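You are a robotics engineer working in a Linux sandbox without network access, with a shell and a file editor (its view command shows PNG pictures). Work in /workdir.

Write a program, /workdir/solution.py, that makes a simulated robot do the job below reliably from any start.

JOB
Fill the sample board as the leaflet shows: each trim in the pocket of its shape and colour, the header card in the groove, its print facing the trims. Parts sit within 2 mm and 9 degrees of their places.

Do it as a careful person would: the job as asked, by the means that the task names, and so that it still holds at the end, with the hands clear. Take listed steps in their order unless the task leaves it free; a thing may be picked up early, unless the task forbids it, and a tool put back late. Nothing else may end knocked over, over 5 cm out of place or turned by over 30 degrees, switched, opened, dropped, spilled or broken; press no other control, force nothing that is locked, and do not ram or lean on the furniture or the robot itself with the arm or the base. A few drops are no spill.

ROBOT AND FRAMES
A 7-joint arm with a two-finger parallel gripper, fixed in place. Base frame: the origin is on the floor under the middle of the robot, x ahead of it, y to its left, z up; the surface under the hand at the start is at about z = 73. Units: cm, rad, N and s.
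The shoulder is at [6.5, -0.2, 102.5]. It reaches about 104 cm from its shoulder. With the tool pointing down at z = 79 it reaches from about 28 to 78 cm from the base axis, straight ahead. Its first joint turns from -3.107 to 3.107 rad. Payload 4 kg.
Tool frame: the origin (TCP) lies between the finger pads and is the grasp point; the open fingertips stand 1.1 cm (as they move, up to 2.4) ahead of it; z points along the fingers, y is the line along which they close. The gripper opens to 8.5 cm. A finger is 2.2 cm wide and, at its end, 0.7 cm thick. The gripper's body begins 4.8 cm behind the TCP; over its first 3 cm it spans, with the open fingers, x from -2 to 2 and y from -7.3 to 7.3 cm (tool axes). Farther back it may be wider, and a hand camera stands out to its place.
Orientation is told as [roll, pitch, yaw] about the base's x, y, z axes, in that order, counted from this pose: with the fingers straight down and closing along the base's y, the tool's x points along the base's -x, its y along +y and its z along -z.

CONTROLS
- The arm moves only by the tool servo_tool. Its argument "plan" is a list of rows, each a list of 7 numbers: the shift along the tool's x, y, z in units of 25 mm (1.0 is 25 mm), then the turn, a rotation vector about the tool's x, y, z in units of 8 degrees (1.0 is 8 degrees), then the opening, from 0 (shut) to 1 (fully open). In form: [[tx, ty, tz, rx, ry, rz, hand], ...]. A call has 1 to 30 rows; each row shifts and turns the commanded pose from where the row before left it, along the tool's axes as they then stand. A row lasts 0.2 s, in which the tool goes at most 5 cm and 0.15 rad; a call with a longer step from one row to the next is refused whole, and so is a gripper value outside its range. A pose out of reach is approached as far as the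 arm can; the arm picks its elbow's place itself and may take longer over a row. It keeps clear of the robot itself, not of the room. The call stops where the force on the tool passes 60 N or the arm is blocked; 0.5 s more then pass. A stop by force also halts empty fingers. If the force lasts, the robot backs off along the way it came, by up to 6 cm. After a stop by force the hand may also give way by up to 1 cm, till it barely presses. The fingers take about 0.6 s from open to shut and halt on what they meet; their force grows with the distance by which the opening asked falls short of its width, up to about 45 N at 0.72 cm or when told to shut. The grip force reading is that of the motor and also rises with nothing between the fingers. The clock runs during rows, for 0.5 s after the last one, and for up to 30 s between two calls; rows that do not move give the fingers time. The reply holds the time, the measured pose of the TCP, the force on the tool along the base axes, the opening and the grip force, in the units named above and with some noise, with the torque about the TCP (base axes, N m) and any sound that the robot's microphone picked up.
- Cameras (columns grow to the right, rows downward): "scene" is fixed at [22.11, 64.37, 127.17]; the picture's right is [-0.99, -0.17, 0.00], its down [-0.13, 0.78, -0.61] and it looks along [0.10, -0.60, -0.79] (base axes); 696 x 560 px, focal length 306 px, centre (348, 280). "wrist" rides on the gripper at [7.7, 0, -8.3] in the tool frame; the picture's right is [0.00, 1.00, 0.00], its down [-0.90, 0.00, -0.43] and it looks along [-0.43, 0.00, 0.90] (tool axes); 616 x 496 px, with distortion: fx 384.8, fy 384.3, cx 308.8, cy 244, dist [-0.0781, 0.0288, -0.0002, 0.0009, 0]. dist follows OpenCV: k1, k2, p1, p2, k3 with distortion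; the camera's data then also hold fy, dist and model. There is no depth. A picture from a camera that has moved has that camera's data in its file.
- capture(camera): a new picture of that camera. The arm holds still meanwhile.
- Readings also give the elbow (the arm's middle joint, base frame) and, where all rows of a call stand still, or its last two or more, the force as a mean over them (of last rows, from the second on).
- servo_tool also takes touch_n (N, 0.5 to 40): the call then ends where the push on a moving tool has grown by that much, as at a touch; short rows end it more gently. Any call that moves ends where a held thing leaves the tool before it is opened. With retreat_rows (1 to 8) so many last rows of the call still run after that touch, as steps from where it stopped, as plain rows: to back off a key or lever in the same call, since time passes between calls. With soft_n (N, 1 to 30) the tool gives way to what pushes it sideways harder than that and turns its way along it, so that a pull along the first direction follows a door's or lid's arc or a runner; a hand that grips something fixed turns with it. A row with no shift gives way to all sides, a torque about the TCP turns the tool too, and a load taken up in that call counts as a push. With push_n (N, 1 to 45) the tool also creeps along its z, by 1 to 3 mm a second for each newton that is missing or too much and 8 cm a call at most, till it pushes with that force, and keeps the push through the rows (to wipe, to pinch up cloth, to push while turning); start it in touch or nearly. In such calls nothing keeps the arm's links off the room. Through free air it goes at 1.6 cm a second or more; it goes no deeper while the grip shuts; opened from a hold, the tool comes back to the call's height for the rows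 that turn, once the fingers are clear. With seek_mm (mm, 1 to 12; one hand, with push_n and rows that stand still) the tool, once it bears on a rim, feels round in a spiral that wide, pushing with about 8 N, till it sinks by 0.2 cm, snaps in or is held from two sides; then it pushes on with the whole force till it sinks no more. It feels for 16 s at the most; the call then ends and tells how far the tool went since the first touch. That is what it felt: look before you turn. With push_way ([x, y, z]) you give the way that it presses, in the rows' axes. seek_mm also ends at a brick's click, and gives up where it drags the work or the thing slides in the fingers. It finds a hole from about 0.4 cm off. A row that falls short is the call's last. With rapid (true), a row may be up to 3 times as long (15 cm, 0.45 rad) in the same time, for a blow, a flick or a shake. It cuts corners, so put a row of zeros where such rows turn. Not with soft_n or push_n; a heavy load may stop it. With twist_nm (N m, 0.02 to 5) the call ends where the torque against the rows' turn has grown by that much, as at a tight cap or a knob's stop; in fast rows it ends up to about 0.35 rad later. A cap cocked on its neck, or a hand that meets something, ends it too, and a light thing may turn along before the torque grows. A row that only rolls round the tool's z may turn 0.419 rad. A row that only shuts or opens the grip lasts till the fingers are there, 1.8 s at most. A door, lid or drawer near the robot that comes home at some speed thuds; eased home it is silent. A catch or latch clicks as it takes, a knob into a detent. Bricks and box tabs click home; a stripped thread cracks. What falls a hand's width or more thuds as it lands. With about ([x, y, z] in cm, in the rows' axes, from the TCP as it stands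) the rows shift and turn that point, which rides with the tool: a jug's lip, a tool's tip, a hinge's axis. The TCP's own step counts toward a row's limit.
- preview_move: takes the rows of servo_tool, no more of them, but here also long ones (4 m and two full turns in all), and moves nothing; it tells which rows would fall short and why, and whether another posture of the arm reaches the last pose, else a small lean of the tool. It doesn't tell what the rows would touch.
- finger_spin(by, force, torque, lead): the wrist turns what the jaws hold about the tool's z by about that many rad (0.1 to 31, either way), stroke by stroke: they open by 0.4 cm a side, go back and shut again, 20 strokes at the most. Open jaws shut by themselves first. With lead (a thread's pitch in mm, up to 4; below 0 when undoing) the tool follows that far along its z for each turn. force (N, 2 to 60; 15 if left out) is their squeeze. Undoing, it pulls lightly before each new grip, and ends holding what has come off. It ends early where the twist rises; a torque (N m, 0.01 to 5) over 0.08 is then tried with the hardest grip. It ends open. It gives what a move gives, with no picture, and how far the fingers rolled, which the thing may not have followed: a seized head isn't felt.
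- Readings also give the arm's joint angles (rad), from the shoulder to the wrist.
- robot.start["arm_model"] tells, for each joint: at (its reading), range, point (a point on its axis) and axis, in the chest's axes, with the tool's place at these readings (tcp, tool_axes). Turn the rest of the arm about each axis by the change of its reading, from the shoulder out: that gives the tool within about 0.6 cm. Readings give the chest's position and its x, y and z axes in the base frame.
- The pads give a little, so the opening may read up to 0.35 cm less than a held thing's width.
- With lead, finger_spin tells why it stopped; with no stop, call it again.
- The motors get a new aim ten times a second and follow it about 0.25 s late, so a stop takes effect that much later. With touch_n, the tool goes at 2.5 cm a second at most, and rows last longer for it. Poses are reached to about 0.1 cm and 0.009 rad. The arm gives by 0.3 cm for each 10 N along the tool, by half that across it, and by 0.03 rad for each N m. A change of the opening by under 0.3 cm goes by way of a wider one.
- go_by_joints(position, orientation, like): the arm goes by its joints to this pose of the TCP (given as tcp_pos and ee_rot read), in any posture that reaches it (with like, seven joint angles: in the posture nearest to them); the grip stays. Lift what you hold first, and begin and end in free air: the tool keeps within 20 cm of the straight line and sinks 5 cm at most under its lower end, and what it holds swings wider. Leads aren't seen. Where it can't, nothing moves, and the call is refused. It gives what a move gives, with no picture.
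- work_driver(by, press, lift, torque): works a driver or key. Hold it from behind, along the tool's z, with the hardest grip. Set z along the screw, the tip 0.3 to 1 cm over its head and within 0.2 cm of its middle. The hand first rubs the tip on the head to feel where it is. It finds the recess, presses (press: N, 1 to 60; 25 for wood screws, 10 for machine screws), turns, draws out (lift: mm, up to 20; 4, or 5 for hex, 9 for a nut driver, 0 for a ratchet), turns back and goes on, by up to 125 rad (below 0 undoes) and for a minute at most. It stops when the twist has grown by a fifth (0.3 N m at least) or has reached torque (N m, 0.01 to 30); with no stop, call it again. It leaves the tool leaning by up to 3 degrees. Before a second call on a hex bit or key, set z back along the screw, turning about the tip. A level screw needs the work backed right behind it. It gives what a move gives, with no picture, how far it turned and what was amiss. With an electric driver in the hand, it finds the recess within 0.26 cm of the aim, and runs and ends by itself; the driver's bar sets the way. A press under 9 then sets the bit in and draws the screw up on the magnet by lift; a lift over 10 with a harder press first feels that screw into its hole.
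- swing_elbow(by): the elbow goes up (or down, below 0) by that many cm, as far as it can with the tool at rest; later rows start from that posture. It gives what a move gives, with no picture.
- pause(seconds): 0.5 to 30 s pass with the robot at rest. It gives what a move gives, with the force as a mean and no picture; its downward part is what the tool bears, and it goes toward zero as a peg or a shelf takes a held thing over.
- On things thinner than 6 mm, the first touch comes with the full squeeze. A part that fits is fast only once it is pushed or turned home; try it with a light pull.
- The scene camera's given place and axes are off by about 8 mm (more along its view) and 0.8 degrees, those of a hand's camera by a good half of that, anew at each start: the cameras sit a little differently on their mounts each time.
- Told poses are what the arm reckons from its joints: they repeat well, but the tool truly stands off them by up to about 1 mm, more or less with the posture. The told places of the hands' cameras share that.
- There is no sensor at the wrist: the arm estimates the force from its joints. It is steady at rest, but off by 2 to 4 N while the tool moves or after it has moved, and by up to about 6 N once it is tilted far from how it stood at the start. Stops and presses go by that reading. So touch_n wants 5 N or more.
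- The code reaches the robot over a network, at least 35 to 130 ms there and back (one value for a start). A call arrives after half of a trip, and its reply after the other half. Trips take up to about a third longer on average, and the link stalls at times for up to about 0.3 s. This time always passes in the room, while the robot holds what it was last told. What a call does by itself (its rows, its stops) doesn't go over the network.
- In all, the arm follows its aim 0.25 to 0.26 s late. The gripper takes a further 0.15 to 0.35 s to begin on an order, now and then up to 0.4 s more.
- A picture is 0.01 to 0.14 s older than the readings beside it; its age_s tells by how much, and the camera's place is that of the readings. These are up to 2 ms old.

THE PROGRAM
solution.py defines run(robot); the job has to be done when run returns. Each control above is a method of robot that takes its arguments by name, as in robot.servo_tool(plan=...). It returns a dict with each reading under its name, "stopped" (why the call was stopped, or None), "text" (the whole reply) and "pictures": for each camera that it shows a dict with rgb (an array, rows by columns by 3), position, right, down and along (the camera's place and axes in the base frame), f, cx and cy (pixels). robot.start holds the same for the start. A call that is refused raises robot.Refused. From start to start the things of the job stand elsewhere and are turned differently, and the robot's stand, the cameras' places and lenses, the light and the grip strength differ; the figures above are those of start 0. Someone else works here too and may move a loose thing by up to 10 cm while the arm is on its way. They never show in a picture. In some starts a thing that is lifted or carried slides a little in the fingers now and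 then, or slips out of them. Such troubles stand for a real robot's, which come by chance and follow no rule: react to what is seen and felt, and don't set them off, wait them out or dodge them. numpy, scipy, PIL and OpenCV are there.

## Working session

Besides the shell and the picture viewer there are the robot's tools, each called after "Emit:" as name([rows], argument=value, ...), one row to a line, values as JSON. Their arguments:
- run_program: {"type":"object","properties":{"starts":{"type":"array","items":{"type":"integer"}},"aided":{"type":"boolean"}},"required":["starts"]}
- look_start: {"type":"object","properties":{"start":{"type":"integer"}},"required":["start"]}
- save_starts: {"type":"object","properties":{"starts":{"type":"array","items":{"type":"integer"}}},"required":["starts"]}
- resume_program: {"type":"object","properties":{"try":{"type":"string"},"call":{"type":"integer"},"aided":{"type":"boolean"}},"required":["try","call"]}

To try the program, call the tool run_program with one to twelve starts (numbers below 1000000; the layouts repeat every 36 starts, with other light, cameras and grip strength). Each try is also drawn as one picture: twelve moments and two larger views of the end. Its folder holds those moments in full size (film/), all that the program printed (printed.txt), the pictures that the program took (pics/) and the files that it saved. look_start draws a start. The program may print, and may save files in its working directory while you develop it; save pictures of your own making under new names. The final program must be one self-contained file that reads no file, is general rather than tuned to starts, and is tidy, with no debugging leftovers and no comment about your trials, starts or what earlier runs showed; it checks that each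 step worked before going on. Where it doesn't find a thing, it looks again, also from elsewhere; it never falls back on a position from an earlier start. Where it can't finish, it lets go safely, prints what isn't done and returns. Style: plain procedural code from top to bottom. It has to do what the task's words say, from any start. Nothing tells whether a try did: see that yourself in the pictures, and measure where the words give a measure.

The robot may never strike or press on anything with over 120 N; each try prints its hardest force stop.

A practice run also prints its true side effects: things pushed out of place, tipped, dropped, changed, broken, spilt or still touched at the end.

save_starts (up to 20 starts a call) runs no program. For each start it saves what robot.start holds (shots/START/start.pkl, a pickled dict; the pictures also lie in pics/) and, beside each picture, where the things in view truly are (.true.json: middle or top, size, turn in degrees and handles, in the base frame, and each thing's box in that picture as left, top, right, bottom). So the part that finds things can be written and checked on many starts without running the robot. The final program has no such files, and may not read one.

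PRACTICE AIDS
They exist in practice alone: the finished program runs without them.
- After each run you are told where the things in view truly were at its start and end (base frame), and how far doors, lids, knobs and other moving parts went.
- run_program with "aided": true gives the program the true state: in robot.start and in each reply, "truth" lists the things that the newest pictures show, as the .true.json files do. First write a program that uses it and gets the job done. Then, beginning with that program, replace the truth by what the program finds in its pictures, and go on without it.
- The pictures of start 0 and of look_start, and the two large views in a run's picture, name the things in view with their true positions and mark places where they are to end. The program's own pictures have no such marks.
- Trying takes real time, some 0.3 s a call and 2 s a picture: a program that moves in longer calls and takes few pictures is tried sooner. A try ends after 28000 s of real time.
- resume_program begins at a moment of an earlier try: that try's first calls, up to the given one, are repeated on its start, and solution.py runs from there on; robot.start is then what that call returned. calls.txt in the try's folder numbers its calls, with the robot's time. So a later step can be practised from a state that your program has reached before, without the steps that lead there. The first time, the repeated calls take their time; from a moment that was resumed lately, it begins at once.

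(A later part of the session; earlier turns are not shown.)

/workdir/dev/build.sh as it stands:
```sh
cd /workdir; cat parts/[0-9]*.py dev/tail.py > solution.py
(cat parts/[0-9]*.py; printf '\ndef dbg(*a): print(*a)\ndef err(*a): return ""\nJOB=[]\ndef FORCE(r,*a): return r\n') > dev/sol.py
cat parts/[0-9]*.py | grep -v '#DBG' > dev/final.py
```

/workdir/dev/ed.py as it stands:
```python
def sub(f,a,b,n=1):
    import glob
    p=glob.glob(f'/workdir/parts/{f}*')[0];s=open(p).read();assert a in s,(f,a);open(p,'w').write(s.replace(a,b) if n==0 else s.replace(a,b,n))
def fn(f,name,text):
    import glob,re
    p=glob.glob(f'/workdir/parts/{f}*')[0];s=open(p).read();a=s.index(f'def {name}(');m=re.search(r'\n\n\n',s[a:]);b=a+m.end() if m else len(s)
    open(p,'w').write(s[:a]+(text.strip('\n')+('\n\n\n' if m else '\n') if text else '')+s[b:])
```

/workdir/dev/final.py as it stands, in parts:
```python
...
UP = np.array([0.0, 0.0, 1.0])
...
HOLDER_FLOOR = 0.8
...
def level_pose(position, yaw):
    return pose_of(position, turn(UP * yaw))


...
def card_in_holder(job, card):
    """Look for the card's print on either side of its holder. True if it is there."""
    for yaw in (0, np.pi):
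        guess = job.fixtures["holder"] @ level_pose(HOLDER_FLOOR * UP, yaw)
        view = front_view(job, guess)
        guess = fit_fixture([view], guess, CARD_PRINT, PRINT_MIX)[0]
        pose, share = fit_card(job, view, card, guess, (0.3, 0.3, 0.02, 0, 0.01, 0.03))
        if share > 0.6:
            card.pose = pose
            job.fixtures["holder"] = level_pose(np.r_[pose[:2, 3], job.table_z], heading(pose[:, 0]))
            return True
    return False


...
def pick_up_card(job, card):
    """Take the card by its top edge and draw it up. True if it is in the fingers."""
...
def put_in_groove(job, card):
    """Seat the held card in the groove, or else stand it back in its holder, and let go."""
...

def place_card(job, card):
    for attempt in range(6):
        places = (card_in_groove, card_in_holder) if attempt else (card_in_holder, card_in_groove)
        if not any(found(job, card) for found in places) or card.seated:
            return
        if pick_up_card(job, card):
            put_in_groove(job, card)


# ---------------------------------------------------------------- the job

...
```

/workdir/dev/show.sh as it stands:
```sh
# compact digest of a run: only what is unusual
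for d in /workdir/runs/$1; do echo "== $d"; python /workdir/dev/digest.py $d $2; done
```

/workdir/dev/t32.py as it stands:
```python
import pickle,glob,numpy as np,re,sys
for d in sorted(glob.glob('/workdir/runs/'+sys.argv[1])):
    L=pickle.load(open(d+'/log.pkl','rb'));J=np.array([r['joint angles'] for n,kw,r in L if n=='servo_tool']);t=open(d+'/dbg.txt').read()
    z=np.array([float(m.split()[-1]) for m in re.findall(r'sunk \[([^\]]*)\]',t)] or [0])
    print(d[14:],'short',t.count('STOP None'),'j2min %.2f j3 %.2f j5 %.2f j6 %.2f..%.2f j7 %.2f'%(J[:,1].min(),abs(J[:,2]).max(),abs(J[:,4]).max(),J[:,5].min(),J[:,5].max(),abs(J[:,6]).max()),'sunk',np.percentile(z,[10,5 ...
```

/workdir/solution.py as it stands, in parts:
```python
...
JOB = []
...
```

View /workdir/v/a.png

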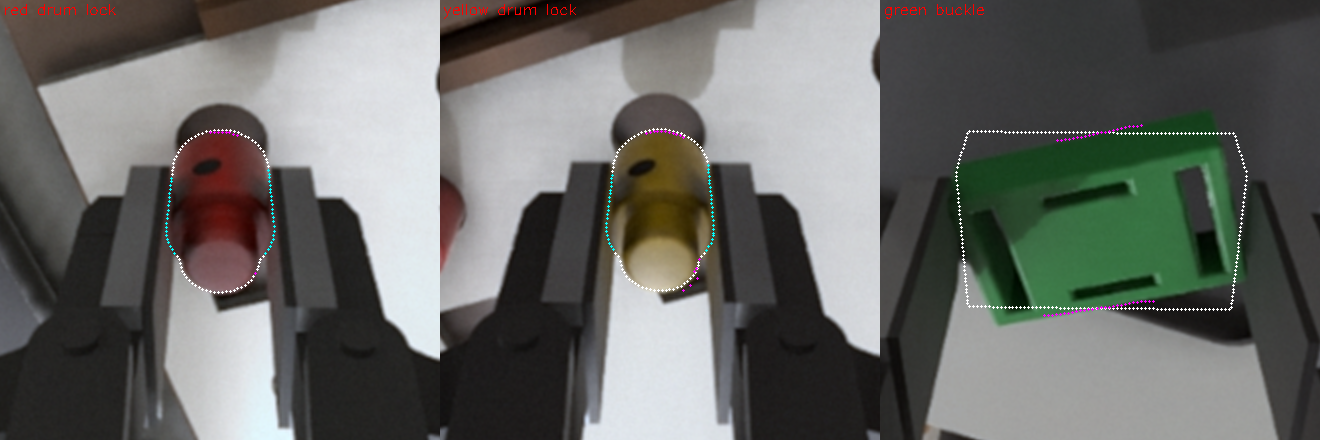

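```bash
cd /workdir/dev; cat > e.py <<'E'
from ed import *
sub('85','''    """Look for the card's print on either side of its holder. True if it is there."""
    for yaw in (0, np.pi):
        guess = job.fixtures["holder"] @ level_pose(HOLDER_FLOOR * UP, yaw)
''','''    """Look for the card's print from both sides, at its holder and next to it. True if it is there."""
    for x, yaw in product((0, -9, 9), (0, np.pi)):
        guess = job.fixtures["holder"] @ level_pose((x, 0, HOLDER_FLOOR), yaw)
''')
fn('85','place_card','''
def place_card(job, card):
    for _ in range(6):
        places = (card_in_groove, card_in_holder) if card.tries else (card_in_holder, card_in_groove)
        if not any(found(job, card) for found in places) or card.seated:
            return
        card.tries += 1
        if pick_up_card(job, card):
            put_in_groove(job, card)
''')
E
python e.py; tail -c 50 ../parts/85_card.py | od -c | tail -3; printf '\n\n' >> ../parts/85_card.py; sh build.sh; python - <<'E'
s=open('/workdir/dev/final.py').read().rstrip('\n')+'\n'
import re
assert '\n\n\n\n' not in s
open('/workdir/solution.py','w').write(s)
compile(s,'s','exec')
print([l for l in s.split('\n') if re.search(r'dbg|DBG|truth|open\(|pickle|JOB|print\(',l)])
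print([l for l in s.split('\n') if re.search(r'#|"""',l) and re.search(r'start|trial|run',l)])
E
grep -n -B4 -A3 'the job$' ../solution.py; sed -n '/^def turn_shoulder_over/,/^def view_of/p' ../solution.py; awk 'length>110' ../solution.py
```

```text
0000040   o   o   v   e   (   j   o   b   ,       c   a   r   d   )  \n
0000060  \n  \n
0000062
1764-
1765-
1766-
1767-
1768:# ---------------------------------------------------------------- the job
1769-
1770-def check_board(job):
1771-    """Look over the whole board, and closely at any trim that doesn't seem to be in its place."""
def turn_shoulder_over(job, points, solids):
    """Leave the mirrored posture, in which the first joint soon meets its limit.

    That is done high up with the upper arm almost upright, so the tool hardly swings.
    """
    bearing = heading(wrist_of(job.arm, job.tool))
    high = hand_pose(job.arm.shoulder + turn(UP * bearing) @ (36, 0, 2), bearing + np.pi)
    send(job, route(job, high, points, solids))
    raise_elbow(job)
    try:
        job.reply = job.robot.go_by_joints(position=high[:3, 3].tolist(),
                                           orientation=[0.0, 0.0, float(wrap(bearing + np.pi))],
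                                           like=[float(bearing), 0.15, 0.0, 1.7, 0.0, 1.3, 0.0])
    except job.robot.Refused:
        dbg("turn over refused")  #DBG
        return
    job.aim = job.tool = tool_pose(job.reply)
    dbg("turned over", job.reply["joint angles"], job.reply["stopped"], apart(high, job.tool), job.reply["time"])  #DBG


def travel(job, goal, held=None):
    """Go to a pose, if need be by way of the middle of the board. True if the hand got there."""
    points = hand_points(max(job.opening, job.reply["opening"]))
    if held is not None:
        points = np.vstack([points, part_points(held.kind, held.in_hand)])
    solids = obstacles(job, without=held)
    if abs(job.reply["joint angles"][2]) > 1.0 and job.reply["joint angles"][1] < 0:
        turn_shoulder_over(job, points, solids)
    if send(job, route(job, goal, points, solids) + [goal]):
        if held is None:
            raise_elbow(job)
        return True
    if held is not None and not holding(job, held):
        return False
    middle = job.board[:3, 3]
    hub = hand_pose(middle + 16 * UP, heading(job.arm.shoulder - middle))
    return (send(job, route(job, hub, points, solids))
            and send(job, route(job, goal, points, solids) + [goal]))


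def view_of(job, target, distance, yaw=None, pitch=25 * DEG):
            dbg("spot", colour, part.kind, len(agreeing), cost, share, pose[:3, 3], pose[2, 2], part.pose is None)  #DBG
    dbg("board", None if board is None else (board[:3, 3] - job.board[:3, 3], wrap(heading(board[:, 0]) - heading(job.board[:, 0])) / DEG))  #DBG
            dbg("STOP", str(job.reply["stopped"])[:60], distance, angle, job.reply["contact_force"], job.reply["opening"], job.reply["joint angles"])  #DBG
        dbg("elbow", sag, top - job.reply["elbow"][2], apart(before, tool_pose(job.reply)), job.reply["stopped"], job.reply["joint angles"])  #DBG
    dbg("turned over", job.reply["joint angles"], job.reply["stopped"], apart(high, job.tool), job.reply["time"])  #DBG
    dbg("card", card[:3, 3], contrast, {n: (inverse(job.board) @ p)[:2, 3] for n, p in job.fixtures.items()})  #DBG
        dbg("PLAN", part.colour, part.kind, job.reply["time"], carry(inverse(job.board), part.pose[:3, 3]), part.pose[2, 2], move and (move.final, move.cost, move.width, np.arcsin(move.pick[2, 0]) / DEG))  #DBG
    dbg("groove card", np.array([fit[1] for fit in fits]), off, turn_vector((inverse(place) @ pose)[:3, :3]) / DEG)  #DBG
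        dbg("  laid", (inverse(tool(0, 0, 0, 0) @ card.in_hand) @ job.tool @ card.in_hand)[:3, 3], job.reply["contact_force"] @ place[:3, :3], side)  #DBG
    dbg("  slotted", (inverse(place) @ job.tool @ card.in_hand)[:3, 3], job.reply["contact_force"] @ place[:3, :3])  #DBG
    print('c%d p%d' % (len(_L) - 1, sum(1 for x in _L if x[0] == 'capture')), *[_fmt(x) for x in a], file=_F[0], flush=True)
    return '' if t is None else 'err %s tilt %s' % ((middle_of(part.kind, pose) - t['centre']).round(2), t['tilt'])
        d = dict(r); d['pictures'] = {c: {k: v for k, v in p.items() if k != 'rgb'} for c, p in r.get('pictures', {}).items()}
            d['job'] = _pk.dumps({k: v for k, v in vars(JOB[0]).items() if k not in ('robot', 'reply')} | {'reply': {k: v for k, v in JOB[0].reply.items() if k != 'pictures'}})
                _ARMED.clear(); plan = kw['plan']; k = int(_RNG[0].integers(1, max(len(plan) - 4, 2))); w = (JOB[0].reply['opening'] + 1.2) / 8.53
                r = dict(s.r.servo_tool(**kw)); r['stopped'] = 'INJECTED: the held thing left the tool'; s.keep(name, kw, r); return r
        _pk.dump(_L, open('log.pkl', 'wb')); print('real', round(_tm.time() - t), 'cpu', round(_tm.process_time()))Traceback (most recent call last):
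  File "<stdin>", line 3, in <module>
AssertionError
```

```bash
cd /workdir/dev; python - <<'E'
p='/workdir/parts/85_card.py';s=open(p).read().rstrip('\n')+'\n\n\n';open(p,'w').write(s)
E
cat > install.sh <<'X'
cd /workdir/dev; sh build.sh; python - <<'E'
import re
s=open('/workdir/dev/final.py').read().rstrip('\n')+'\n'
assert '\n\n\n\n' not in s
compile(s,'s','exec')
open('/workdir/solution.py','w').write(s)
print([l.strip() for l in s.split('\n') if re.search(r'dbg|DBG|truth|open\(|pickle|JOB|print\(',l) or len(l)>110])
print([l.strip() for l in s.split('\n') if re.search(r'#|"""',l) and re.search(r'start|trial|run',l)])
E
X
sh install.sh; wc -l ../solution.py; tail -48 ../solution.py
```

```text
['print("The sample board was not found.")', 'print(f"The robot refused a move: {refusal}")', 'print(f"Not done: the {part.colour} {part.kind} is not in its place.")']
['"""A drum lock\'s pose, spun so that its y runs through the dark cord hole in its side.', '"""Poses from start to end, one for each row; spin is the turn about the vertical."""']
1775 ../solution.py
        if pick_up_card(job, card):
            put_in_groove(job, card)


# ---------------------------------------------------------------- the job

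def check_board(job):
    """Look over the whole board, and closely at any trim that doesn't seem to be in its place."""
    doubtful = [part for part in job.parts[:-1] if part.seated]
    for spin in (70 * DEG, -70 * DEG):
        view = view_of(job, job.board[:3, 3], 28, heading(job.board[:, 1]) + spin, 0.0)
        if not follow_board(job, view):
            regain_board(job)
        doubtful = [part for part in doubtful if not check_seat(job, [view], part)]
    for part in doubtful:
        inspect(job, part, part.pose)


def fill_board(job):
    for _ in range(3):
        for part in job.parts:
            if not part.seated:
                (place_card if part.kind == "card" else place_trim)(job, part)
        check_board(job)
        if all(part.seated for part in job.parts):
            return


def run(robot):
    start = robot.start
    tool = tool_pose(start)
    parts = [SimpleNamespace(kind=kind, colour=colour, pose=None, seated=False, tries=0, misses=0)
             for kind, colour in [*product(KINDS, COLOURS), ("card", "header")]]
    job = SimpleNamespace(robot=robot, reply=start, arm=measure_arm(start), tool=tool, aim=tool, parts=parts,
                          opening=FULL_OPENING, mount=inverse(tool) @ told_pose(start["pictures"]["wrist"]))
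    try:
        if any(survey(job) for _ in range(3)):
            fill_board(job)
        else:
            print("The sample board was not found.")
    except robot.Refused as refusal:
        print(f"The robot refused a move: {refusal}")
        job.aim = job.tool
        if job.opening == 0:
            set_down_here(job)
    for part in job.parts:
        if not part.seated:
            print(f"Not done: the {part.colour} {part.kind} is not in its place.")
```

Emit:
run_program(starts=[24,25,26,27,28,29])

```text
start 24: the program ran to its end; ended at 606 s after 344 calls; force stops 0; side effects: none; picture: runs/030_start24/film.png
truly, at the start (base frame, cm): red buckle middle [53.8, -42.5, 74.0], turned 3.0 degrees; yellow buckle middle [47.8, 6.3, 74.0], turned 176.0 degrees; green buckle middle [36.8, 14.0, 73.6], turned -148.0 degrees; blue buckle middle [31.9, -34.6, 73.6], turned 37.0 degrees; red bell end middle [60.3, -34.7, 74.4], turned 28.0 degrees; yellow bell end middle [42.8, -0.8, 74.4], turned -39.0 degrees; green bell end middle [65.8, 1.9, 74.0], turned -135.0 degrees; blue bell end middle [42.8, -41.4, 74.4], turned -89.0 degrees; red twin lock middle [66.0, -2.2, 74.3], turned -131.0 degrees; yellow twin lock middle [50.0, -2.3, 74.7], turned -77.0 degrees; green twin lock middle [55.5, 9.6, 74.3], turned 136.0 degrees; blue twin lock middle [31.4, -49.3, 74.3], turned 123.0 degrees; red drum lock middle [68.4, -44.9, 74.4], turned -87.0 degrees; yellow drum lock middle [34.0, -8.7, 74.4], turned 150.0 degrees; green drum lock middle [46.9, -43.3, 74.8], turned -138.0 degrees; blue drum lock middle [33.5, -22.6, 74.4], turned -174.0 degrees
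truly, at the end (base frame, cm): red buckle middle [41.2, -10.9, 75.0], turned 90.0 degrees; yellow buckle middle [41.2, -16.3, 75.0], turned 89.0 degrees; green buckle middle [41.2, -21.8, 75.0], turned 90.0 degrees; blue buckle middle [41.2, -27.1, 75.0], turned 90.0 degrees; red bell end middle [45.2, -10.9, 75.4], turned 28.0 degrees; yellow bell end middle [45.3, -16.3, 75.4], turned -40.0 degrees; green bell end middle [45.3, -21.7, 75.4], turned -166.0 degrees; blue bell end middle [45.2, -27.2, 75.4], turned -90.0 degrees; red twin lock middle [48.8, -10.9, 75.7], turned -90.0 degrees; yellow twin lock middle [48.7, -16.3, 75.7], turned -90.0 degrees; green twin lock middle [48.7, -21.7, 75.7], turned 89.0 degrees; blue twin lock middle [48.8, -27.1, 75.7], turned 90.0 degrees; red drum lock middle [52.3, -10.9, 75.8], turned 91.0 degrees; yellow drum lock middle [52.2, -16.4, 75.8], turned 90.0 degrees; green drum lock middle [52.2, -21.8, 75.8], turned -92.0 degrees; blue drum lock middle [52.2, -27.1, 75.8], turned -89.0 degrees

start 25: the program ran to its end; ended at 526 s after 293 calls; force stops 0; side effects: none; picture: runs/030_start25/film.png
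truly, at the start (base frame, cm): red buckle middle [47.9, 13.5, 73.6], turned 113.0 degrees; yellow buckle middle [40.2, 45.1, 74.0], turned -4.0 degrees; green buckle middle [15.5, 43.2, 73.6], turned -89.0 degrees; blue buckle middle [50.2, 7.4, 73.6], turned -132.0 degrees; red bell end middle [88.9, 29.3, 74.0], turned -126.0 degrees; yellow bell end middle [22.5, 34.0, 74.0], turned 75.0 degrees; green bell end middle [54.0, 49.7, 74.0], turned 139.0 degrees; blue bell end middle [84.9, 26.9, 74.0], turned -62.0 degrees; red twin lock middle [37.6, 22.5, 74.3], turned 23.0 degrees; yellow twin lock middle [34.4, 44.1, 74.7], turned 114.0 degrees; green twin lock middle [30.7, 38.3, 74.7], turned 119.0 degrees; blue twin lock middle [77.0, 16.0, 74.3], turned -36.0 degrees; red drum lock middle [41.6, 18.6, 74.4], turned -79.0 degrees; yellow drum lock middle [31.8, 25.1, 74.4], turned -180.0 degrees; green drum lock middle [68.4, 8.1, 74.4], turned -165.0 degrees; blue drum lock middle [72.1, 32.7, 74.4], turned 155.0 degrees
truly, at the end (base frame, cm): red buckle middle [40.4, 32.0, 75.0], turned 135.0 degrees; yellow buckle middle [44.2, 28.2, 75.0], turned -45.0 degrees; green buckle middle [48.0, 24.3, 75.0], turned -45.0 degrees; blue buckle middle [51.8, 20.6, 75.0], turned 134.0 degrees; red bell end middle [43.3, 34.9, 75.4], turned 84.0 degrees; yellow bell end middle [47.0, 31.1, 75.4], turned 75.0 degrees; green bell end middle [50.9, 27.3, 75.4], turned 108.0 degrees; blue bell end middle [54.7, 23.5, 75.4], turned -32.0 degrees; red twin lock middle [45.7, 37.4, 75.7], turned -45.0 degrees; yellow twin lock middle [49.5, 33.6, 75.7], turned 135.0 degrees; green twin lock middle [53.3, 29.7, 75.7], turned 135.0 degrees; blue twin lock middle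 [57.2, 25.9, 75.7], turned -45.0 degrees; red drum lock middle [48.2, 39.8, 75.8], turned -45.0 degrees; yellow drum lock middle [52.0, 36.0, 75.8], turned 134.0 degrees; green drum lock middle [55.8, 32.2, 75.8], turned -42.0 degrees; blue drum lock middle [59.6, 28.4, 75.8], turned 137.0 degrees
truly, parts that move: brown mailer right inner wall turns from 90 (shut) to 0 (open) degrees: 0 at the start, 0 to 0 on the way, 0 at the end

start 26: the program ran to its end; ended at 572 s after 305 calls; force stops 0; side effects: none; picture: runs/030_start26/film.png
truly, at the start (base frame, cm): red buckle middle [52.0, 7.9, 73.6], turned 138.0 degrees; yellow buckle middle [42.8, 68.3, 73.6], turned -139.0 degrees; green buckle middle [41.8, 56.4, 74.0], turned 138.0 degrees; blue buckle middle [66.8, 23.6, 74.0], turned 178.0 degrees; red bell end middle [65.9, 38.6, 74.0], turned 158.0 degrees; yellow bell end middle [19.6, 36.2, 74.0], turned 87.0 degrees; green bell end middle [57.9, 49.5, 74.0], turned 76.0 degrees; blue bell end middle [78.9, 29.4, 74.0], turned 11.0 degrees; red twin lock middle [23.4, 30.3, 74.3], turned 150.0 degrees; yellow twin lock middle [50.5, 57.0, 74.3], turned -64.0 degrees; green twin lock middle [28.1, 31.6, 74.3], turned 104.0 degrees; blue twin lock middle [57.4, 15.4, 74.7], turned -118.0 degrees; red drum lock middle [81.1, 25.9, 74.4], turned 139.0 degrees; yellow drum lock middle [17.9, 52.2, 74.4], turned -69.0 degrees; green drum lock middle [30.4, 26.5, 74.4], turned -112.0 degrees; blue drum lock middle [67.3, 13.3, 74.4], turned -8.0 degrees
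truly, at the end (base frame, cm): red buckle middle [36.9, 35.6, 75.0], turned 135.0 degrees; yellow buckle middle [40.7, 31.8, 75.0], turned 135.0 degrees; green buckle middle [44.5, 28.0, 75.0], turned 135.0 degrees; blue buckle middle [48.3, 24.1, 75.0], turned 134.0 degrees; red bell end middle [39.6, 38.5, 75.4], turned -172.0 degrees; yellow bell end middle [43.5, 34.6, 75.4], turned 87.0 degrees; green bell end middle [47.4, 30.7, 75.4], turned 76.0 degrees; blue bell end middle [51.1, 26.9, 75.4], turned 11.0 degrees; red twin lock middle [42.1, 40.9, 75.7], turned 135.0 degrees; yellow twin lock middle [46.0, 37.1, 75.7], turned 135.0 degrees; green twin lock middle [49.8, 33.3, 75.7], turned 135.0 degrees; blue twin lock middle [53.7, 29.5, 75.7], turned -45.0 degrees; red drum lock middle [44.6, 43.4, 75.8], turned -46.0 degrees; yellow drum lock middle [48.4, 39.6, 75.8], turned -44.0 degrees; green drum lock middle [52.3, 35.7, 75.8], turned -42.0 degrees; blue drum lock middle [56.1, 31.9, 75.8], turned 138.0 degrees

start 27: the program ran to its end; ended at 983 s after 535 calls; force stops 0; side effects: none; picture: runs/030_start27/film.png
truly, at the start (base frame, cm): red buckle middle [43.6, 5.0, 73.6], turned 82.0 degrees; yellow buckle middle [20.9, 46.3, 74.0], turned -142.0 degrees; green buckle middle [24.9, 26.3, 73.6], turned -61.0 degrees; blue buckle middle [77.8, 28.0, 73.6], turned -53.0 degrees; red bell end middle [57.7, 12.9, 74.4], turned -156.0 degrees; yellow bell end middle [29.1, 46.3, 74.4], turned -148.0 degrees; green bell end middle [13.5, 45.1, 73.7], turned -115.0 degrees; blue bell end middle [62.5, 6.3, 74.0], turned -44.0 degrees; red twin lock middle [37.2, 49.8, 74.3], turned 126.0 degrees; yellow twin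 lock middle [36.9, 55.0, 74.3], turned -31.0 degrees; green twin lock middle [17.6, 38.4, 74.7], turned -115.0 degrees; blue twin lock middle [32.8, 17.8, 74.3], turned -180.0 degrees; red drum lock middle [55.8, 2.0, 74.4], turned -132.0 degrees; yellow drum lock middle [23.2, 35.7, 74.8], turned -47.0 degrees; green drum lock middle [58.8, 23.2, 74.8], turned -72.0 degrees; blue drum lock middle [67.0, 19.7, 74.8], turned 73.0 degrees
truly, at the end (base frame, cm): red buckle middle [32.9, 31.4, 75.0], turned 137.0 degrees; yellow buckle middle [36.8, 27.7, 75.0], turned 137.0 degrees; green buckle middle [40.8, 24.0, 75.0], turned -43.0 degrees; blue buckle middle [44.7, 20.2, 75.0], turned -43.0 degrees; red bell end middle [35.7, 34.3, 75.4], turned -154.0 degrees; yellow bell end middle [39.6, 30.7, 75.4], turned -147.0 degrees; green bell end middle [43.5, 26.9, 75.4], turned 5.0 degrees; blue bell end middle [47.5, 23.2, 75.4], turned -42.0 degrees; red twin lock middle [38.0, 36.8, 75.7], turned 136.0 degrees; yellow twin lock middle [42.0, 33.2, 75.7], turned -44.0 degrees; green twin lock middle [46.0, 29.5, 75.7], turned 137.0 degrees; blue twin lock middle [49.9, 25.7, 75.7], turned 136.0 degrees; red drum lock middle [40.5, 39.4, 75.8], turned -45.0 degrees; yellow drum lock middle [44.4, 35.7, 75.8], turned 137.0 degrees; green drum lock middle [48.3, 32.0, 75.8], turned -42.0 degrees; blue drum lock middle [52.2, 28.3, 75.8], turned 138.0 degrees

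start 28: the program ran to its end; ended at 558 s after 314 calls; force stops 0; side effects: none; picture: runs/030_start28/film.png
truly, at the start (base frame, cm): red buckle middle [67.0, 32.7, 73.6], turned -51.0 degrees; yellow buckle middle [7.6, 43.2, 73.6], turned -65.0 degrees; green buckle middle [19.1, 46.2, 74.0], turned 10.0 degrees; blue buckle middle [47.2, 23.7, 74.0], turned -160.0 degrees; red bell end middle [53.0, 39.3, 74.0], turned 134.0 degrees; blue bell end middle [49.0, 14.2, 74.4], turned 10.0 degrees; red twin lock middle [16.3, 38.8, 74.3], turned -24.0 degrees; yellow twin lock middle [31.0, 61.7, 74.7], turned -142.0 degrees; green twin lock middle [27.1, 27.9, 74.3], turned -112.0 degrees; blue twin lock middle [69.2, 27.8, 74.3], turned 21.0 degrees; red drum lock middle [36.0, 16.5, 74.4], turned -73.0 degrees; yellow drum lock middle [19.9, 35.6, 74.4], turned -57.0 degrees; green drum lock middle [54.5, 15.2, 74.4], turned -40.0 degrees; blue drum lock middle [56.9, 43.0, 74.4], turned 96.0 degrees; header card middle [45.9, 49.1, 76.5], turned -51.0 degrees; black trim tray middle [52.2, 24.2, 73.5], turned -45.0 degrees
truly, at the end (base frame, cm): red buckle middle [26.3, 39.1, 75.0], turned -45.0 degrees; yellow buckle middle [30.1, 35.3, 75.0], turned -45.0 degrees; green buckle middle [33.9, 31.5, 75.0], turned -46.0 degrees; blue buckle middle [37.7, 27.6, 75.0], turned 135.0 degrees; red bell end middle [29.1, 42.0, 75.4], turned 119.0 degrees; yellow bell end middle [32.9, 38.2, 75.4], turned 8.0 degrees; green bell end middle [36.7, 34.3, 75.4], turned -112.0 degrees; blue bell end middle [40.6, 30.5, 75.4], turned 10.0 degrees; red twin lock middle [31.6, 44.4, 75.7], turned -45.0 degrees; yellow twin lock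 middle [35.4, 40.6, 75.7], turned 135.0 degrees; green twin lock middle [39.2, 36.8, 75.7], turned -45.0 degrees; blue twin lock middle [43.0, 32.9, 75.7], turned -46.0 degrees; red drum lock middle [34.1, 46.9, 75.8], turned -43.0 degrees; yellow drum lock middle [37.8, 43.0, 75.8], turned -46.0 degrees; green drum lock middle [41.7, 39.2, 75.8], turned -45.0 degrees; blue drum lock middle [45.5, 35.5, 75.8], turned 135.0 degrees

start 29: the program ran to its end; ended at 681 s after 357 calls; force stops 0; side effects: none; picture: runs/030_start29/film.png
truly, at the start (base frame, cm): red buckle middle [72.2, 26.4, 73.6], turned -37.0 degrees; yellow buckle middle [23.2, 28.4, 73.6], turned 128.0 degrees; green buckle middle [51.4, 47.9, 73.6], turned 113.0 degrees; blue buckle middle [63.2, 3.0, 74.0], turned 150.0 degrees; red bell end middle [76.1, 6.9, 74.0], turned 58.0 degrees; blue bell end middle [39.9, 14.4, 74.0], turned -81.0 degrees; red twin lock middle [27.4, 24.3, 74.3], turned 14.0 degrees; green twin lock middle [38.9, 8.9, 74.3], turned 17.0 degrees; blue twin lock middle [60.7, 9.8, 74.7], turned -149.0 degrees; red drum lock middle [34.8, 15.2, 74.4], turned -93.0 degrees; green drum lock middle [82.2, 12.5, 74.4], turned 110.0 degrees; blue drum lock middle [76.7, 22.6, 74.4], turned 79.0 degrees; header card middle [60.2, 34.7, 76.5], turned -56.0 degrees; sample board middle [50.4, 23.6, 74.2], turned -45.0 degrees; black trim tray middle [66.3, 10.1, 73.5], turned -45.0 degrees; card holder middle [60.2, 34.7, 73.9], turned -56.0 degrees
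truly, at the end (base frame, cm): red buckle middle [40.4, 25.0, 75.0], turned 135.0 degrees; yellow buckle middle [44.2, 21.1, 75.0], turned 135.0 degrees; green buckle middle [48.0, 17.2, 75.0], turned 135.0 degrees; blue buckle middle [51.9, 13.5, 75.0], turned 135.0 degrees; red bell end middle [43.3, 27.8, 75.4], turned 117.0 degrees; yellow bell end middle [47.0, 24.0, 75.4], turned 106.0 degrees; green bell end middle [50.9, 20.2, 75.4], turned 129.0 degrees; blue bell end middle [54.7, 16.3, 75.4], turned -81.0 degrees; red twin lock middle [45.7, 30.3, 75.7], turned -45.0 degrees; yellow twin lock middle [49.4, 26.5, 75.7], turned 135.0 degrees; green twin lock middle [53.3, 22.6, 75.7], turned -45.0 degrees; blue twin lock middle [57.1, 18.8, 75.7], turned -46.0 degrees; red drum lock middle [48.1, 32.7, 75.8], turned -45.0 degrees; yellow drum lock middle [52.0, 28.9, 75.8], turned -46.0 degrees; green drum lock middle [55.8, 25.2, 75.8], turned -48.0 degrees; blue drum lock middle [59.6, 21.3, 75.8], turned 135.0 degrees
```

```bash
cd /workdir/dev; cat > ends.py <<'E'
import cv2,glob,sys,numpy as np
ims=[]
for d in sorted(glob.glob('/workdir/runs/'+sys.argv[1])):
    f=sorted(glob.glob(d+'/pics/*wrist.png'),key=lambda f:int(f.split('/')[-1].split('_')[0]))
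    im=cv2.imread(d+'/film.png')[600:1000,711:1208].copy();cv2.putText(im,d.split('_')[-1],(5,20),0,.7,(0,0,255),2);ims.append(im)
    print(d,len(f),repr(open(d+'/printed.txt').read()))
while len(ims)%3: ims.append(ims[0]*0)
cv2.imwrite('/workdir/v/ends.png',np.vstack([np.hstack(ims[i:i+3]) for i in range(0,len(ims),3)]))
E
python ends.py '030*'; head -5 ../runs/030_start27/calls.txt | cut -c1-250; ls ../runs/030_start27 ../runs/030_start27/pics | head -16; cat ../runs/030_start27/pics/001_wrist.json
```

```text
/workdir/runs/030_start24 95 ''
/workdir/runs/030_start25 86 ''
/workdir/runs/030_start26 87 ''
/workdir/runs/030_start27 143 ''
/workdir/runs/030_start28 89 ''
/workdir/runs/030_start29 100 ''
1 6.0 s servo_tool
2 6.0 s capture
3 11.8 s servo_tool
4 11.8 s capture
5 15.7 s servo_tool
../runs/030_start27:
calls.txt
film
film.png
pics
printed.txt
solution.py

../runs/030_start27/pics:
000_scene.json
000_scene.png
000_wrist.json
000_wrist.png
003_wrist.json
003_wrist.png
006_wrist.jsoncat: ../runs/030_start27/pics/001_wrist.json: No such file or directory
```

View /workdir/v/ends.png

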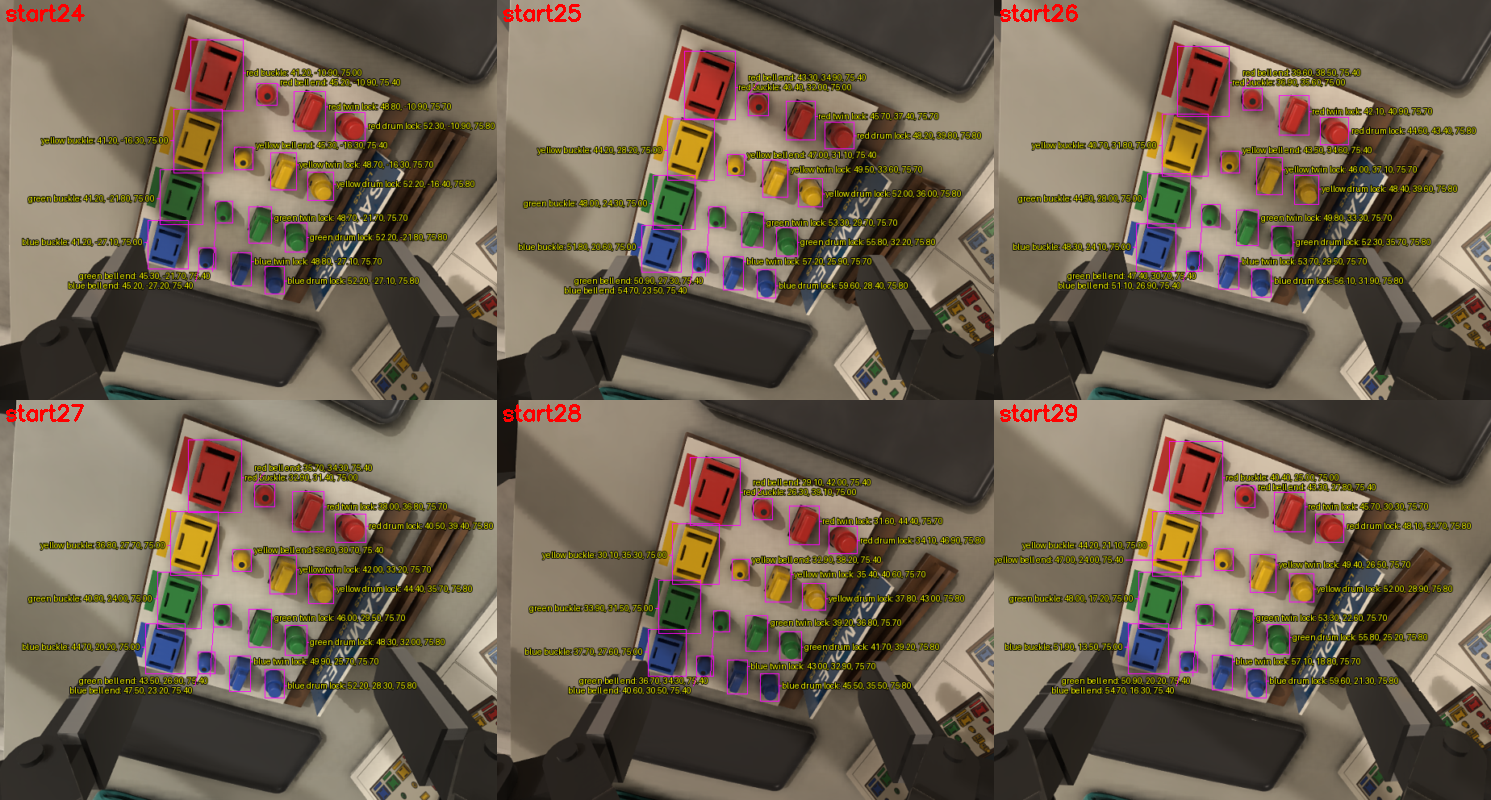

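```bash
cd /workdir/dev; cat > sheet.py <<'E'
import cv2,glob,sys,numpy as np
d=glob.glob('/workdir/runs/'+sys.argv[1])[0];a,b,n=map(int,sys.argv[2:5]);w=1540//n
f=sorted(glob.glob(d+'/pics/*wrist.png'),key=lambda f:int(f.split('/')[-1].split('_')[0]));ims=[]
for p in range(a,min(b,len(f))):
    im=cv2.resize(cv2.imread(f[p])[100:420,128:488],(w,w*320//360),interpolation=cv2.INTER_AREA);cv2.putText(im,str(p),(2,13),0,.45,(255,255,0),1);ims.append(im)
while len(ims)%n: ims.append(ims[0]*0)
cv2.imwrite('/workdir/v/sheet.png',np.vstack([np.hstack(ims[i:i+n]) for i in range(0,len(ims),n)]))
E
python sheet.py 030_start27 16 143 13
```

```text
(no output)
```

View /workdir/v/sheet.png

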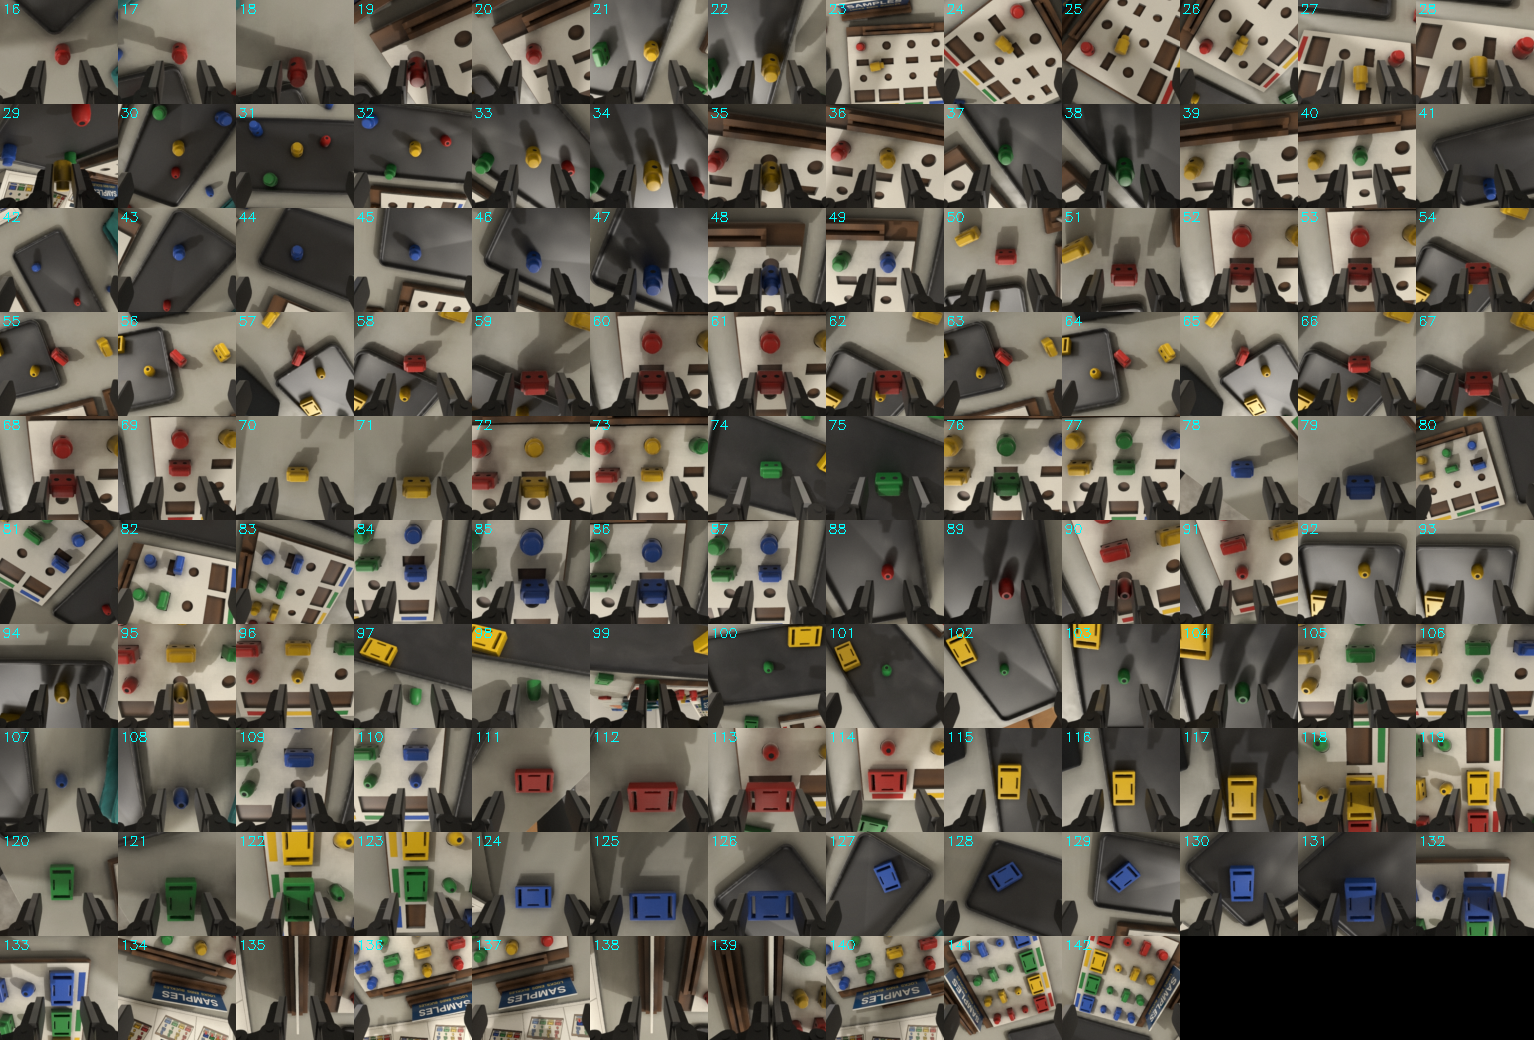

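```bash
cd /workdir/dev; cp ../solution.py final_v1.py; sh build.sh
```

```text
(no output)
```

Emit:
run_program(starts=[27], aided=true)

```text
start 27: the program crashed; ended at 1553 s after 800 calls; force stops 0; side effects: none; picture: runs/031_start27/film.png
truly, at the start (base frame, cm): red buckle middle [43.6, 5.0, 73.6], turned 82.0 degrees; yellow buckle middle [20.9, 46.3, 74.0], turned -142.0 degrees; green buckle middle [24.9, 26.3, 73.6], turned -61.0 degrees; blue buckle middle [77.8, 28.0, 73.6], turned -53.0 degrees; red bell end middle [57.7, 12.9, 74.4], turned -156.0 degrees; yellow bell end middle [29.1, 46.3, 74.4], turned -148.0 degrees; green bell end middle [13.5, 45.1, 73.7], turned -115.0 degrees; blue bell end middle [62.5, 6.3, 74.0], turned -44.0 degrees; red twin lock middle [37.2, 49.8, 74.3], turned 126.0 degrees; yellow twin lock middle [36.9, 55.0, 74.3], turned -31.0 degrees; green twin lock middle [17.6, 38.4, 74.7], turned -115.0 degrees; blue twin lock middle [32.8, 17.8, 74.3], turned -180.0 degrees; red drum lock middle [55.8, 2.0, 74.4], turned -132.0 degrees; yellow drum lock middle [23.2, 35.7, 74.8], turned -47.0 degrees; green drum lock middle [58.8, 23.2, 74.8], turned -72.0 degrees; blue drum lock middle [67.0, 19.7, 74.8], turned 73.0 degrees
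truly, at the end (base frame, cm): red buckle middle [33.3, 31.9, 75.0], turned 135.0 degrees; yellow buckle middle [37.1, 28.1, 75.0], turned 135.0 degrees; green buckle middle [41.0, 24.3, 75.0], turned -45.0 degrees; blue buckle middle [44.7, 20.5, 75.0], turned -45.0 degrees; red bell end middle [36.0, 34.8, 75.4], turned -155.0 degrees; yellow bell end middle [39.8, 30.9, 75.4], turned -148.0 degrees; green bell end middle [16.1, 31.5, 74.1], turned 60.0 degrees; blue bell end middle [47.6, 23.4, 75.4], turned -15.0 degrees; red twin lock middle [38.5, 37.2, 75.7], turned 134.0 degrees; yellow twin lock middle [42.4, 33.5, 75.7], turned -45.0 degrees; green twin lock middle [46.2, 29.6, 75.7], turned 136.0 degrees; blue twin lock middle [50.1, 25.8, 75.7], turned 135.0 degrees; red drum lock middle [41.0, 39.7, 75.8], turned -45.0 degrees; yellow drum lock middle [44.8, 36.0, 75.8], turned -44.0 degrees; green drum lock middle [48.6, 32.1, 75.8], turned -44.0 degrees; blue drum lock middle [52.5, 28.3, 75.8], turned 137.0 degrees
real 938 cpu 69
Traceback (most recent call last):
  File "solution.py", line 1861, in run
    try: _run(rec)
         ~~~~^^^^^
  File "solution.py", line 1800, in run
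    fill_board(job)
    ~~~~~~~~~~^^^^^
  File "solution.py", line 1784, in fill_board
    (place_card if part.kind == "card" else place_trim)(job, part)
    ~~~~~~~~~~~~~~~~~~~~~~~~~~~~~~~~~~~~~~~~~~~~~~~~~~~^^^^^^^^^^^
  File "solution.py", line 1602, in place_trim
    elif pick_up(job, part, move):
         ~~~~~~~^^^^^^^^^^^^^^^^^
  File "solution.py", line 1460, in pick_up
    inspect(job, part, tool @ inverse(grip))
    ~~~~~~~^^^^^^^^^^^^^^^^^^^^^^^^^^^^^^^^^
  File "solution.py", line 1368, in inspect
    views = [view_of(job, middle, 20, yaw + spin * DEG, pitch * DEG)
             ~~~~~~~^^^^^^^^^^^^^^^^^^^^^^^^^^^^^^^^^^^^^^^^^^^^^^^^
  File "solution.py", line 1242, in view_of
    travel(job, pose)
    ~~~~~~^^^^^^^^^^^
  File "solution.py", line 1837, in travel
    return _travel(job, goal, held)
  File "solution.py", line 1221, in travel
    raise_elbow(job)
    ~~~~~~~~~~~^^^^^
  File "solution.py", line 877, in raise_elbow
    job.reply = job.robot.swing_elbow(by=float(sag))
                ~~~~~~~~~~~~~~~~~~~~~^^^^^^^^^^^^^^^
  File "solution.py", line 1850, in f
    if len(_L) > BUDGET or _tm.time() - _T0 > 2400: raise RuntimeError('budget')
                                                    ^^^^^^^^^^^^^^^^^^^^^^^^^^^^
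RuntimeError: budget
```

```bash
cd /workdir/dev; cp final_v1.py ../solution.py; sh show.sh '031*'; python t32.py '031*'; grep -E ' card \[|calib|face' ../runs/031_start27/dbg.txt | cut -c1-400
```

```text
== /workdir/runs/031_start27
c38 p15 PLAN red drum lock 67.600 [28.939 -11.462 -1.8] 1.000 (True 1.194 1.800 0.000)
    (cut short)
c42 p16 PLAN red drum lock 78.500 [28.977 -11.449 -1.8] 1.000 (True 1.189 1.800 0.000)
    c50 p19 held 0.406 -0.032 0.838 err [0.02 -0.01 -0.1] tilt 0
c84 p28 PLAN blue drum lock 145.200 [24.423 8.998 -1.406] 1.000 (True 1.930 1.800 -5.000)
    (cut short)
c100 p33 PLAN red twin lock 172.100 [-17.923 9.348 -1.405] 1.000 (True 1.715 2.600 0.000)
    c105 p35 see 0.539 [0.062 0.044] 0.935 err [0.24 0.15 0.32] tilt 0
c143 p44 PLAN red twin lock 247.000 [-22.112 5.934 -1.405] 1.000 (True 0.964 2.600 0.000)
    c151 p47 held 0.414 -0.003 0.841 err [0.23 0.2 0.26] tilt 0
    c154 p47 sunk [0.033 0.009 0.761] [-0.9, 0.0, 1.3]
    c157 p47 sunk again [0.003 -0.021 0.761] [-0.4, -0.2, 1.4]
    c158 p48 low err [0.18 0.18 0.3] tilt 0
    c162 p49 sunk [0.049 -0.031 0.784] [-0.1, 0.5, 1.4]
    c166 p49 sunk again [0.159 0.129 0.364] [1.1, 1.9, 1.3]
    c167 p50 low err [0.23 0.16 0.3] tilt 0
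c184 p54 PLAN red twin lock 326.200 [-22.168 5.774 -1.416] 1.000 (True 0.973 2.600 0.000)
    c192 p57 held 0.994 0.321 0.847 err [0.01 0.01 0.25] tilt 1
c212 p62 PLAN green twin lock 367.000 [-23.809 -12.329 -1.411] 1.000 (True 1.777 2.600 0.000)
    c214 p63 see 0.975 [0.266 0.056] 0.651 err [0.03 0.01 -0.08] tilt 0
c254 p74 PLAN yellow bell end 434.300 [-21.095 1.459 -1.429] 1.000 (True 1.354 1.500 0.000)
    c256 p75 see 0.995 [0.379 -0.156] 0.000 err [-0.09 -0.09 -0.08] tilt 0
c268 p78 PLAN green bell end 455.500 [-30.42 -10.154 -1.073] 0.000 (False 5.188 1.500 45.000)
    c281 p81 STOP stopped in row 6: the held thing left the tool; the commande 1.625 0.002 [-0.3, 1.5, 1.0] 0.000 [1.445, 1.059, 
    c283 p81 put down [-0.143 0.068 -0.307] [-0.2, 1.0, 0.8]
    c295 p84 inspect [0.08 0. 0.] [-0. -0. 1.] err [4.04 8.02 -0.17] tilt 95
c295 p84 PLAN green bell end 508.600 [-19.06 -18.524 -1.073] 0.000 (False 4.970 1.500 45.000)
    c297 p85 see 0.913 [0.318 0.216] 1.788 err [0.09 -0.06 -0.43] tilt 95
c503 p136 PLAN blue bell end 952.000 [30.614 -3.709 -1.823] 1.000 (True 1.401 1.500 0.000)
    c512 p138 STOP stopped in row 9: the held thing left the tool; the commande 6.948 0.008 [0.1, 1.6, 0.6] 0.000 [0.222, 0.756, 
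c522 p142 PLAN blue bell end 986.900 [22.907 -4.589 -1.423] 1.000 (True 1.354 1.500 0.000)
    c526 p143 see 0.000 [0. 0.] 0.000 err [-5.47 -8.19 -0.08] tilt 0
c566 p155 PLAN yellow buckle 1061.200 [-26.966 -4.234 -1.411] 1.000 (True 4.791 2.700 10.000)
    c568 p156 see 0.794 [0.435 -0.075] 1.061 err [-0.01 -0.06 -0.08] tilt 0
c619 p169 PLAN blue buckle 1154.100 [21.105 10.079 -1.404] 1.000 (True 2.601 2.700 5.000)
    c627 p172 held 0.962 0.279 0.880 err [0. -0.08 0.23] tilt 1
c635 p174 holder card 0.968 [0.095 -0.002 -0.004] 
    c656 p178 groove card [0.964 0.371 0.504] [0.004 -0.283 -0.017] [5.844 0.003 -0.]
    c680 p182 groove card [0.951 0.42 0.413] [-0.025 -0.016 -0.008] [0.37 -0.043 -0.]
c787 p208 PLAN green bell end 1522.000 [-19.095 -18.149 -0.582] -0.025 (False 3.868 1.500 50.000)
    (cut short)
clean blocks 30 last c795 p209 elbow 2.957 0.487 (0.037 0.001
031_start27 short 0 j2min 0.11 j3 1.25 j5 1.15 j6 0.22..1.49 j7 2.90 sunk [-0.03 -0.01  0.35] rubs 2
c16 p6 calib [ 7.03  -0.303 -7.732] [43.245 30.514 74.8  ] 5 0.059
c22 p7 face -0.082 0.059 [-0.007  0.013 -0.007]
c38 p15 card [51.491 41.553 73.718] 0.442 {'left tray': array([-22.45,  -1.85]), 'right tray': array([20.94,  2.06]), 'label box': array([-37.669,   5.019]), 'shirts': array([45.211,  1.32 ]), 'leaflet': array([ 0.15, 21.66]), 'holder': array([-4.403, 14.069])}
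c656 p178 groove card [0.964 0.371 0.504] [ 0.004 -0.283 -0.017] [ 5.844  0.003 -0.   ]
c680 p182 groove card [0.951 0.42  0.413] [-0.025 -0.016 -0.008] [ 0.37  -0.043 -0.   ]
```

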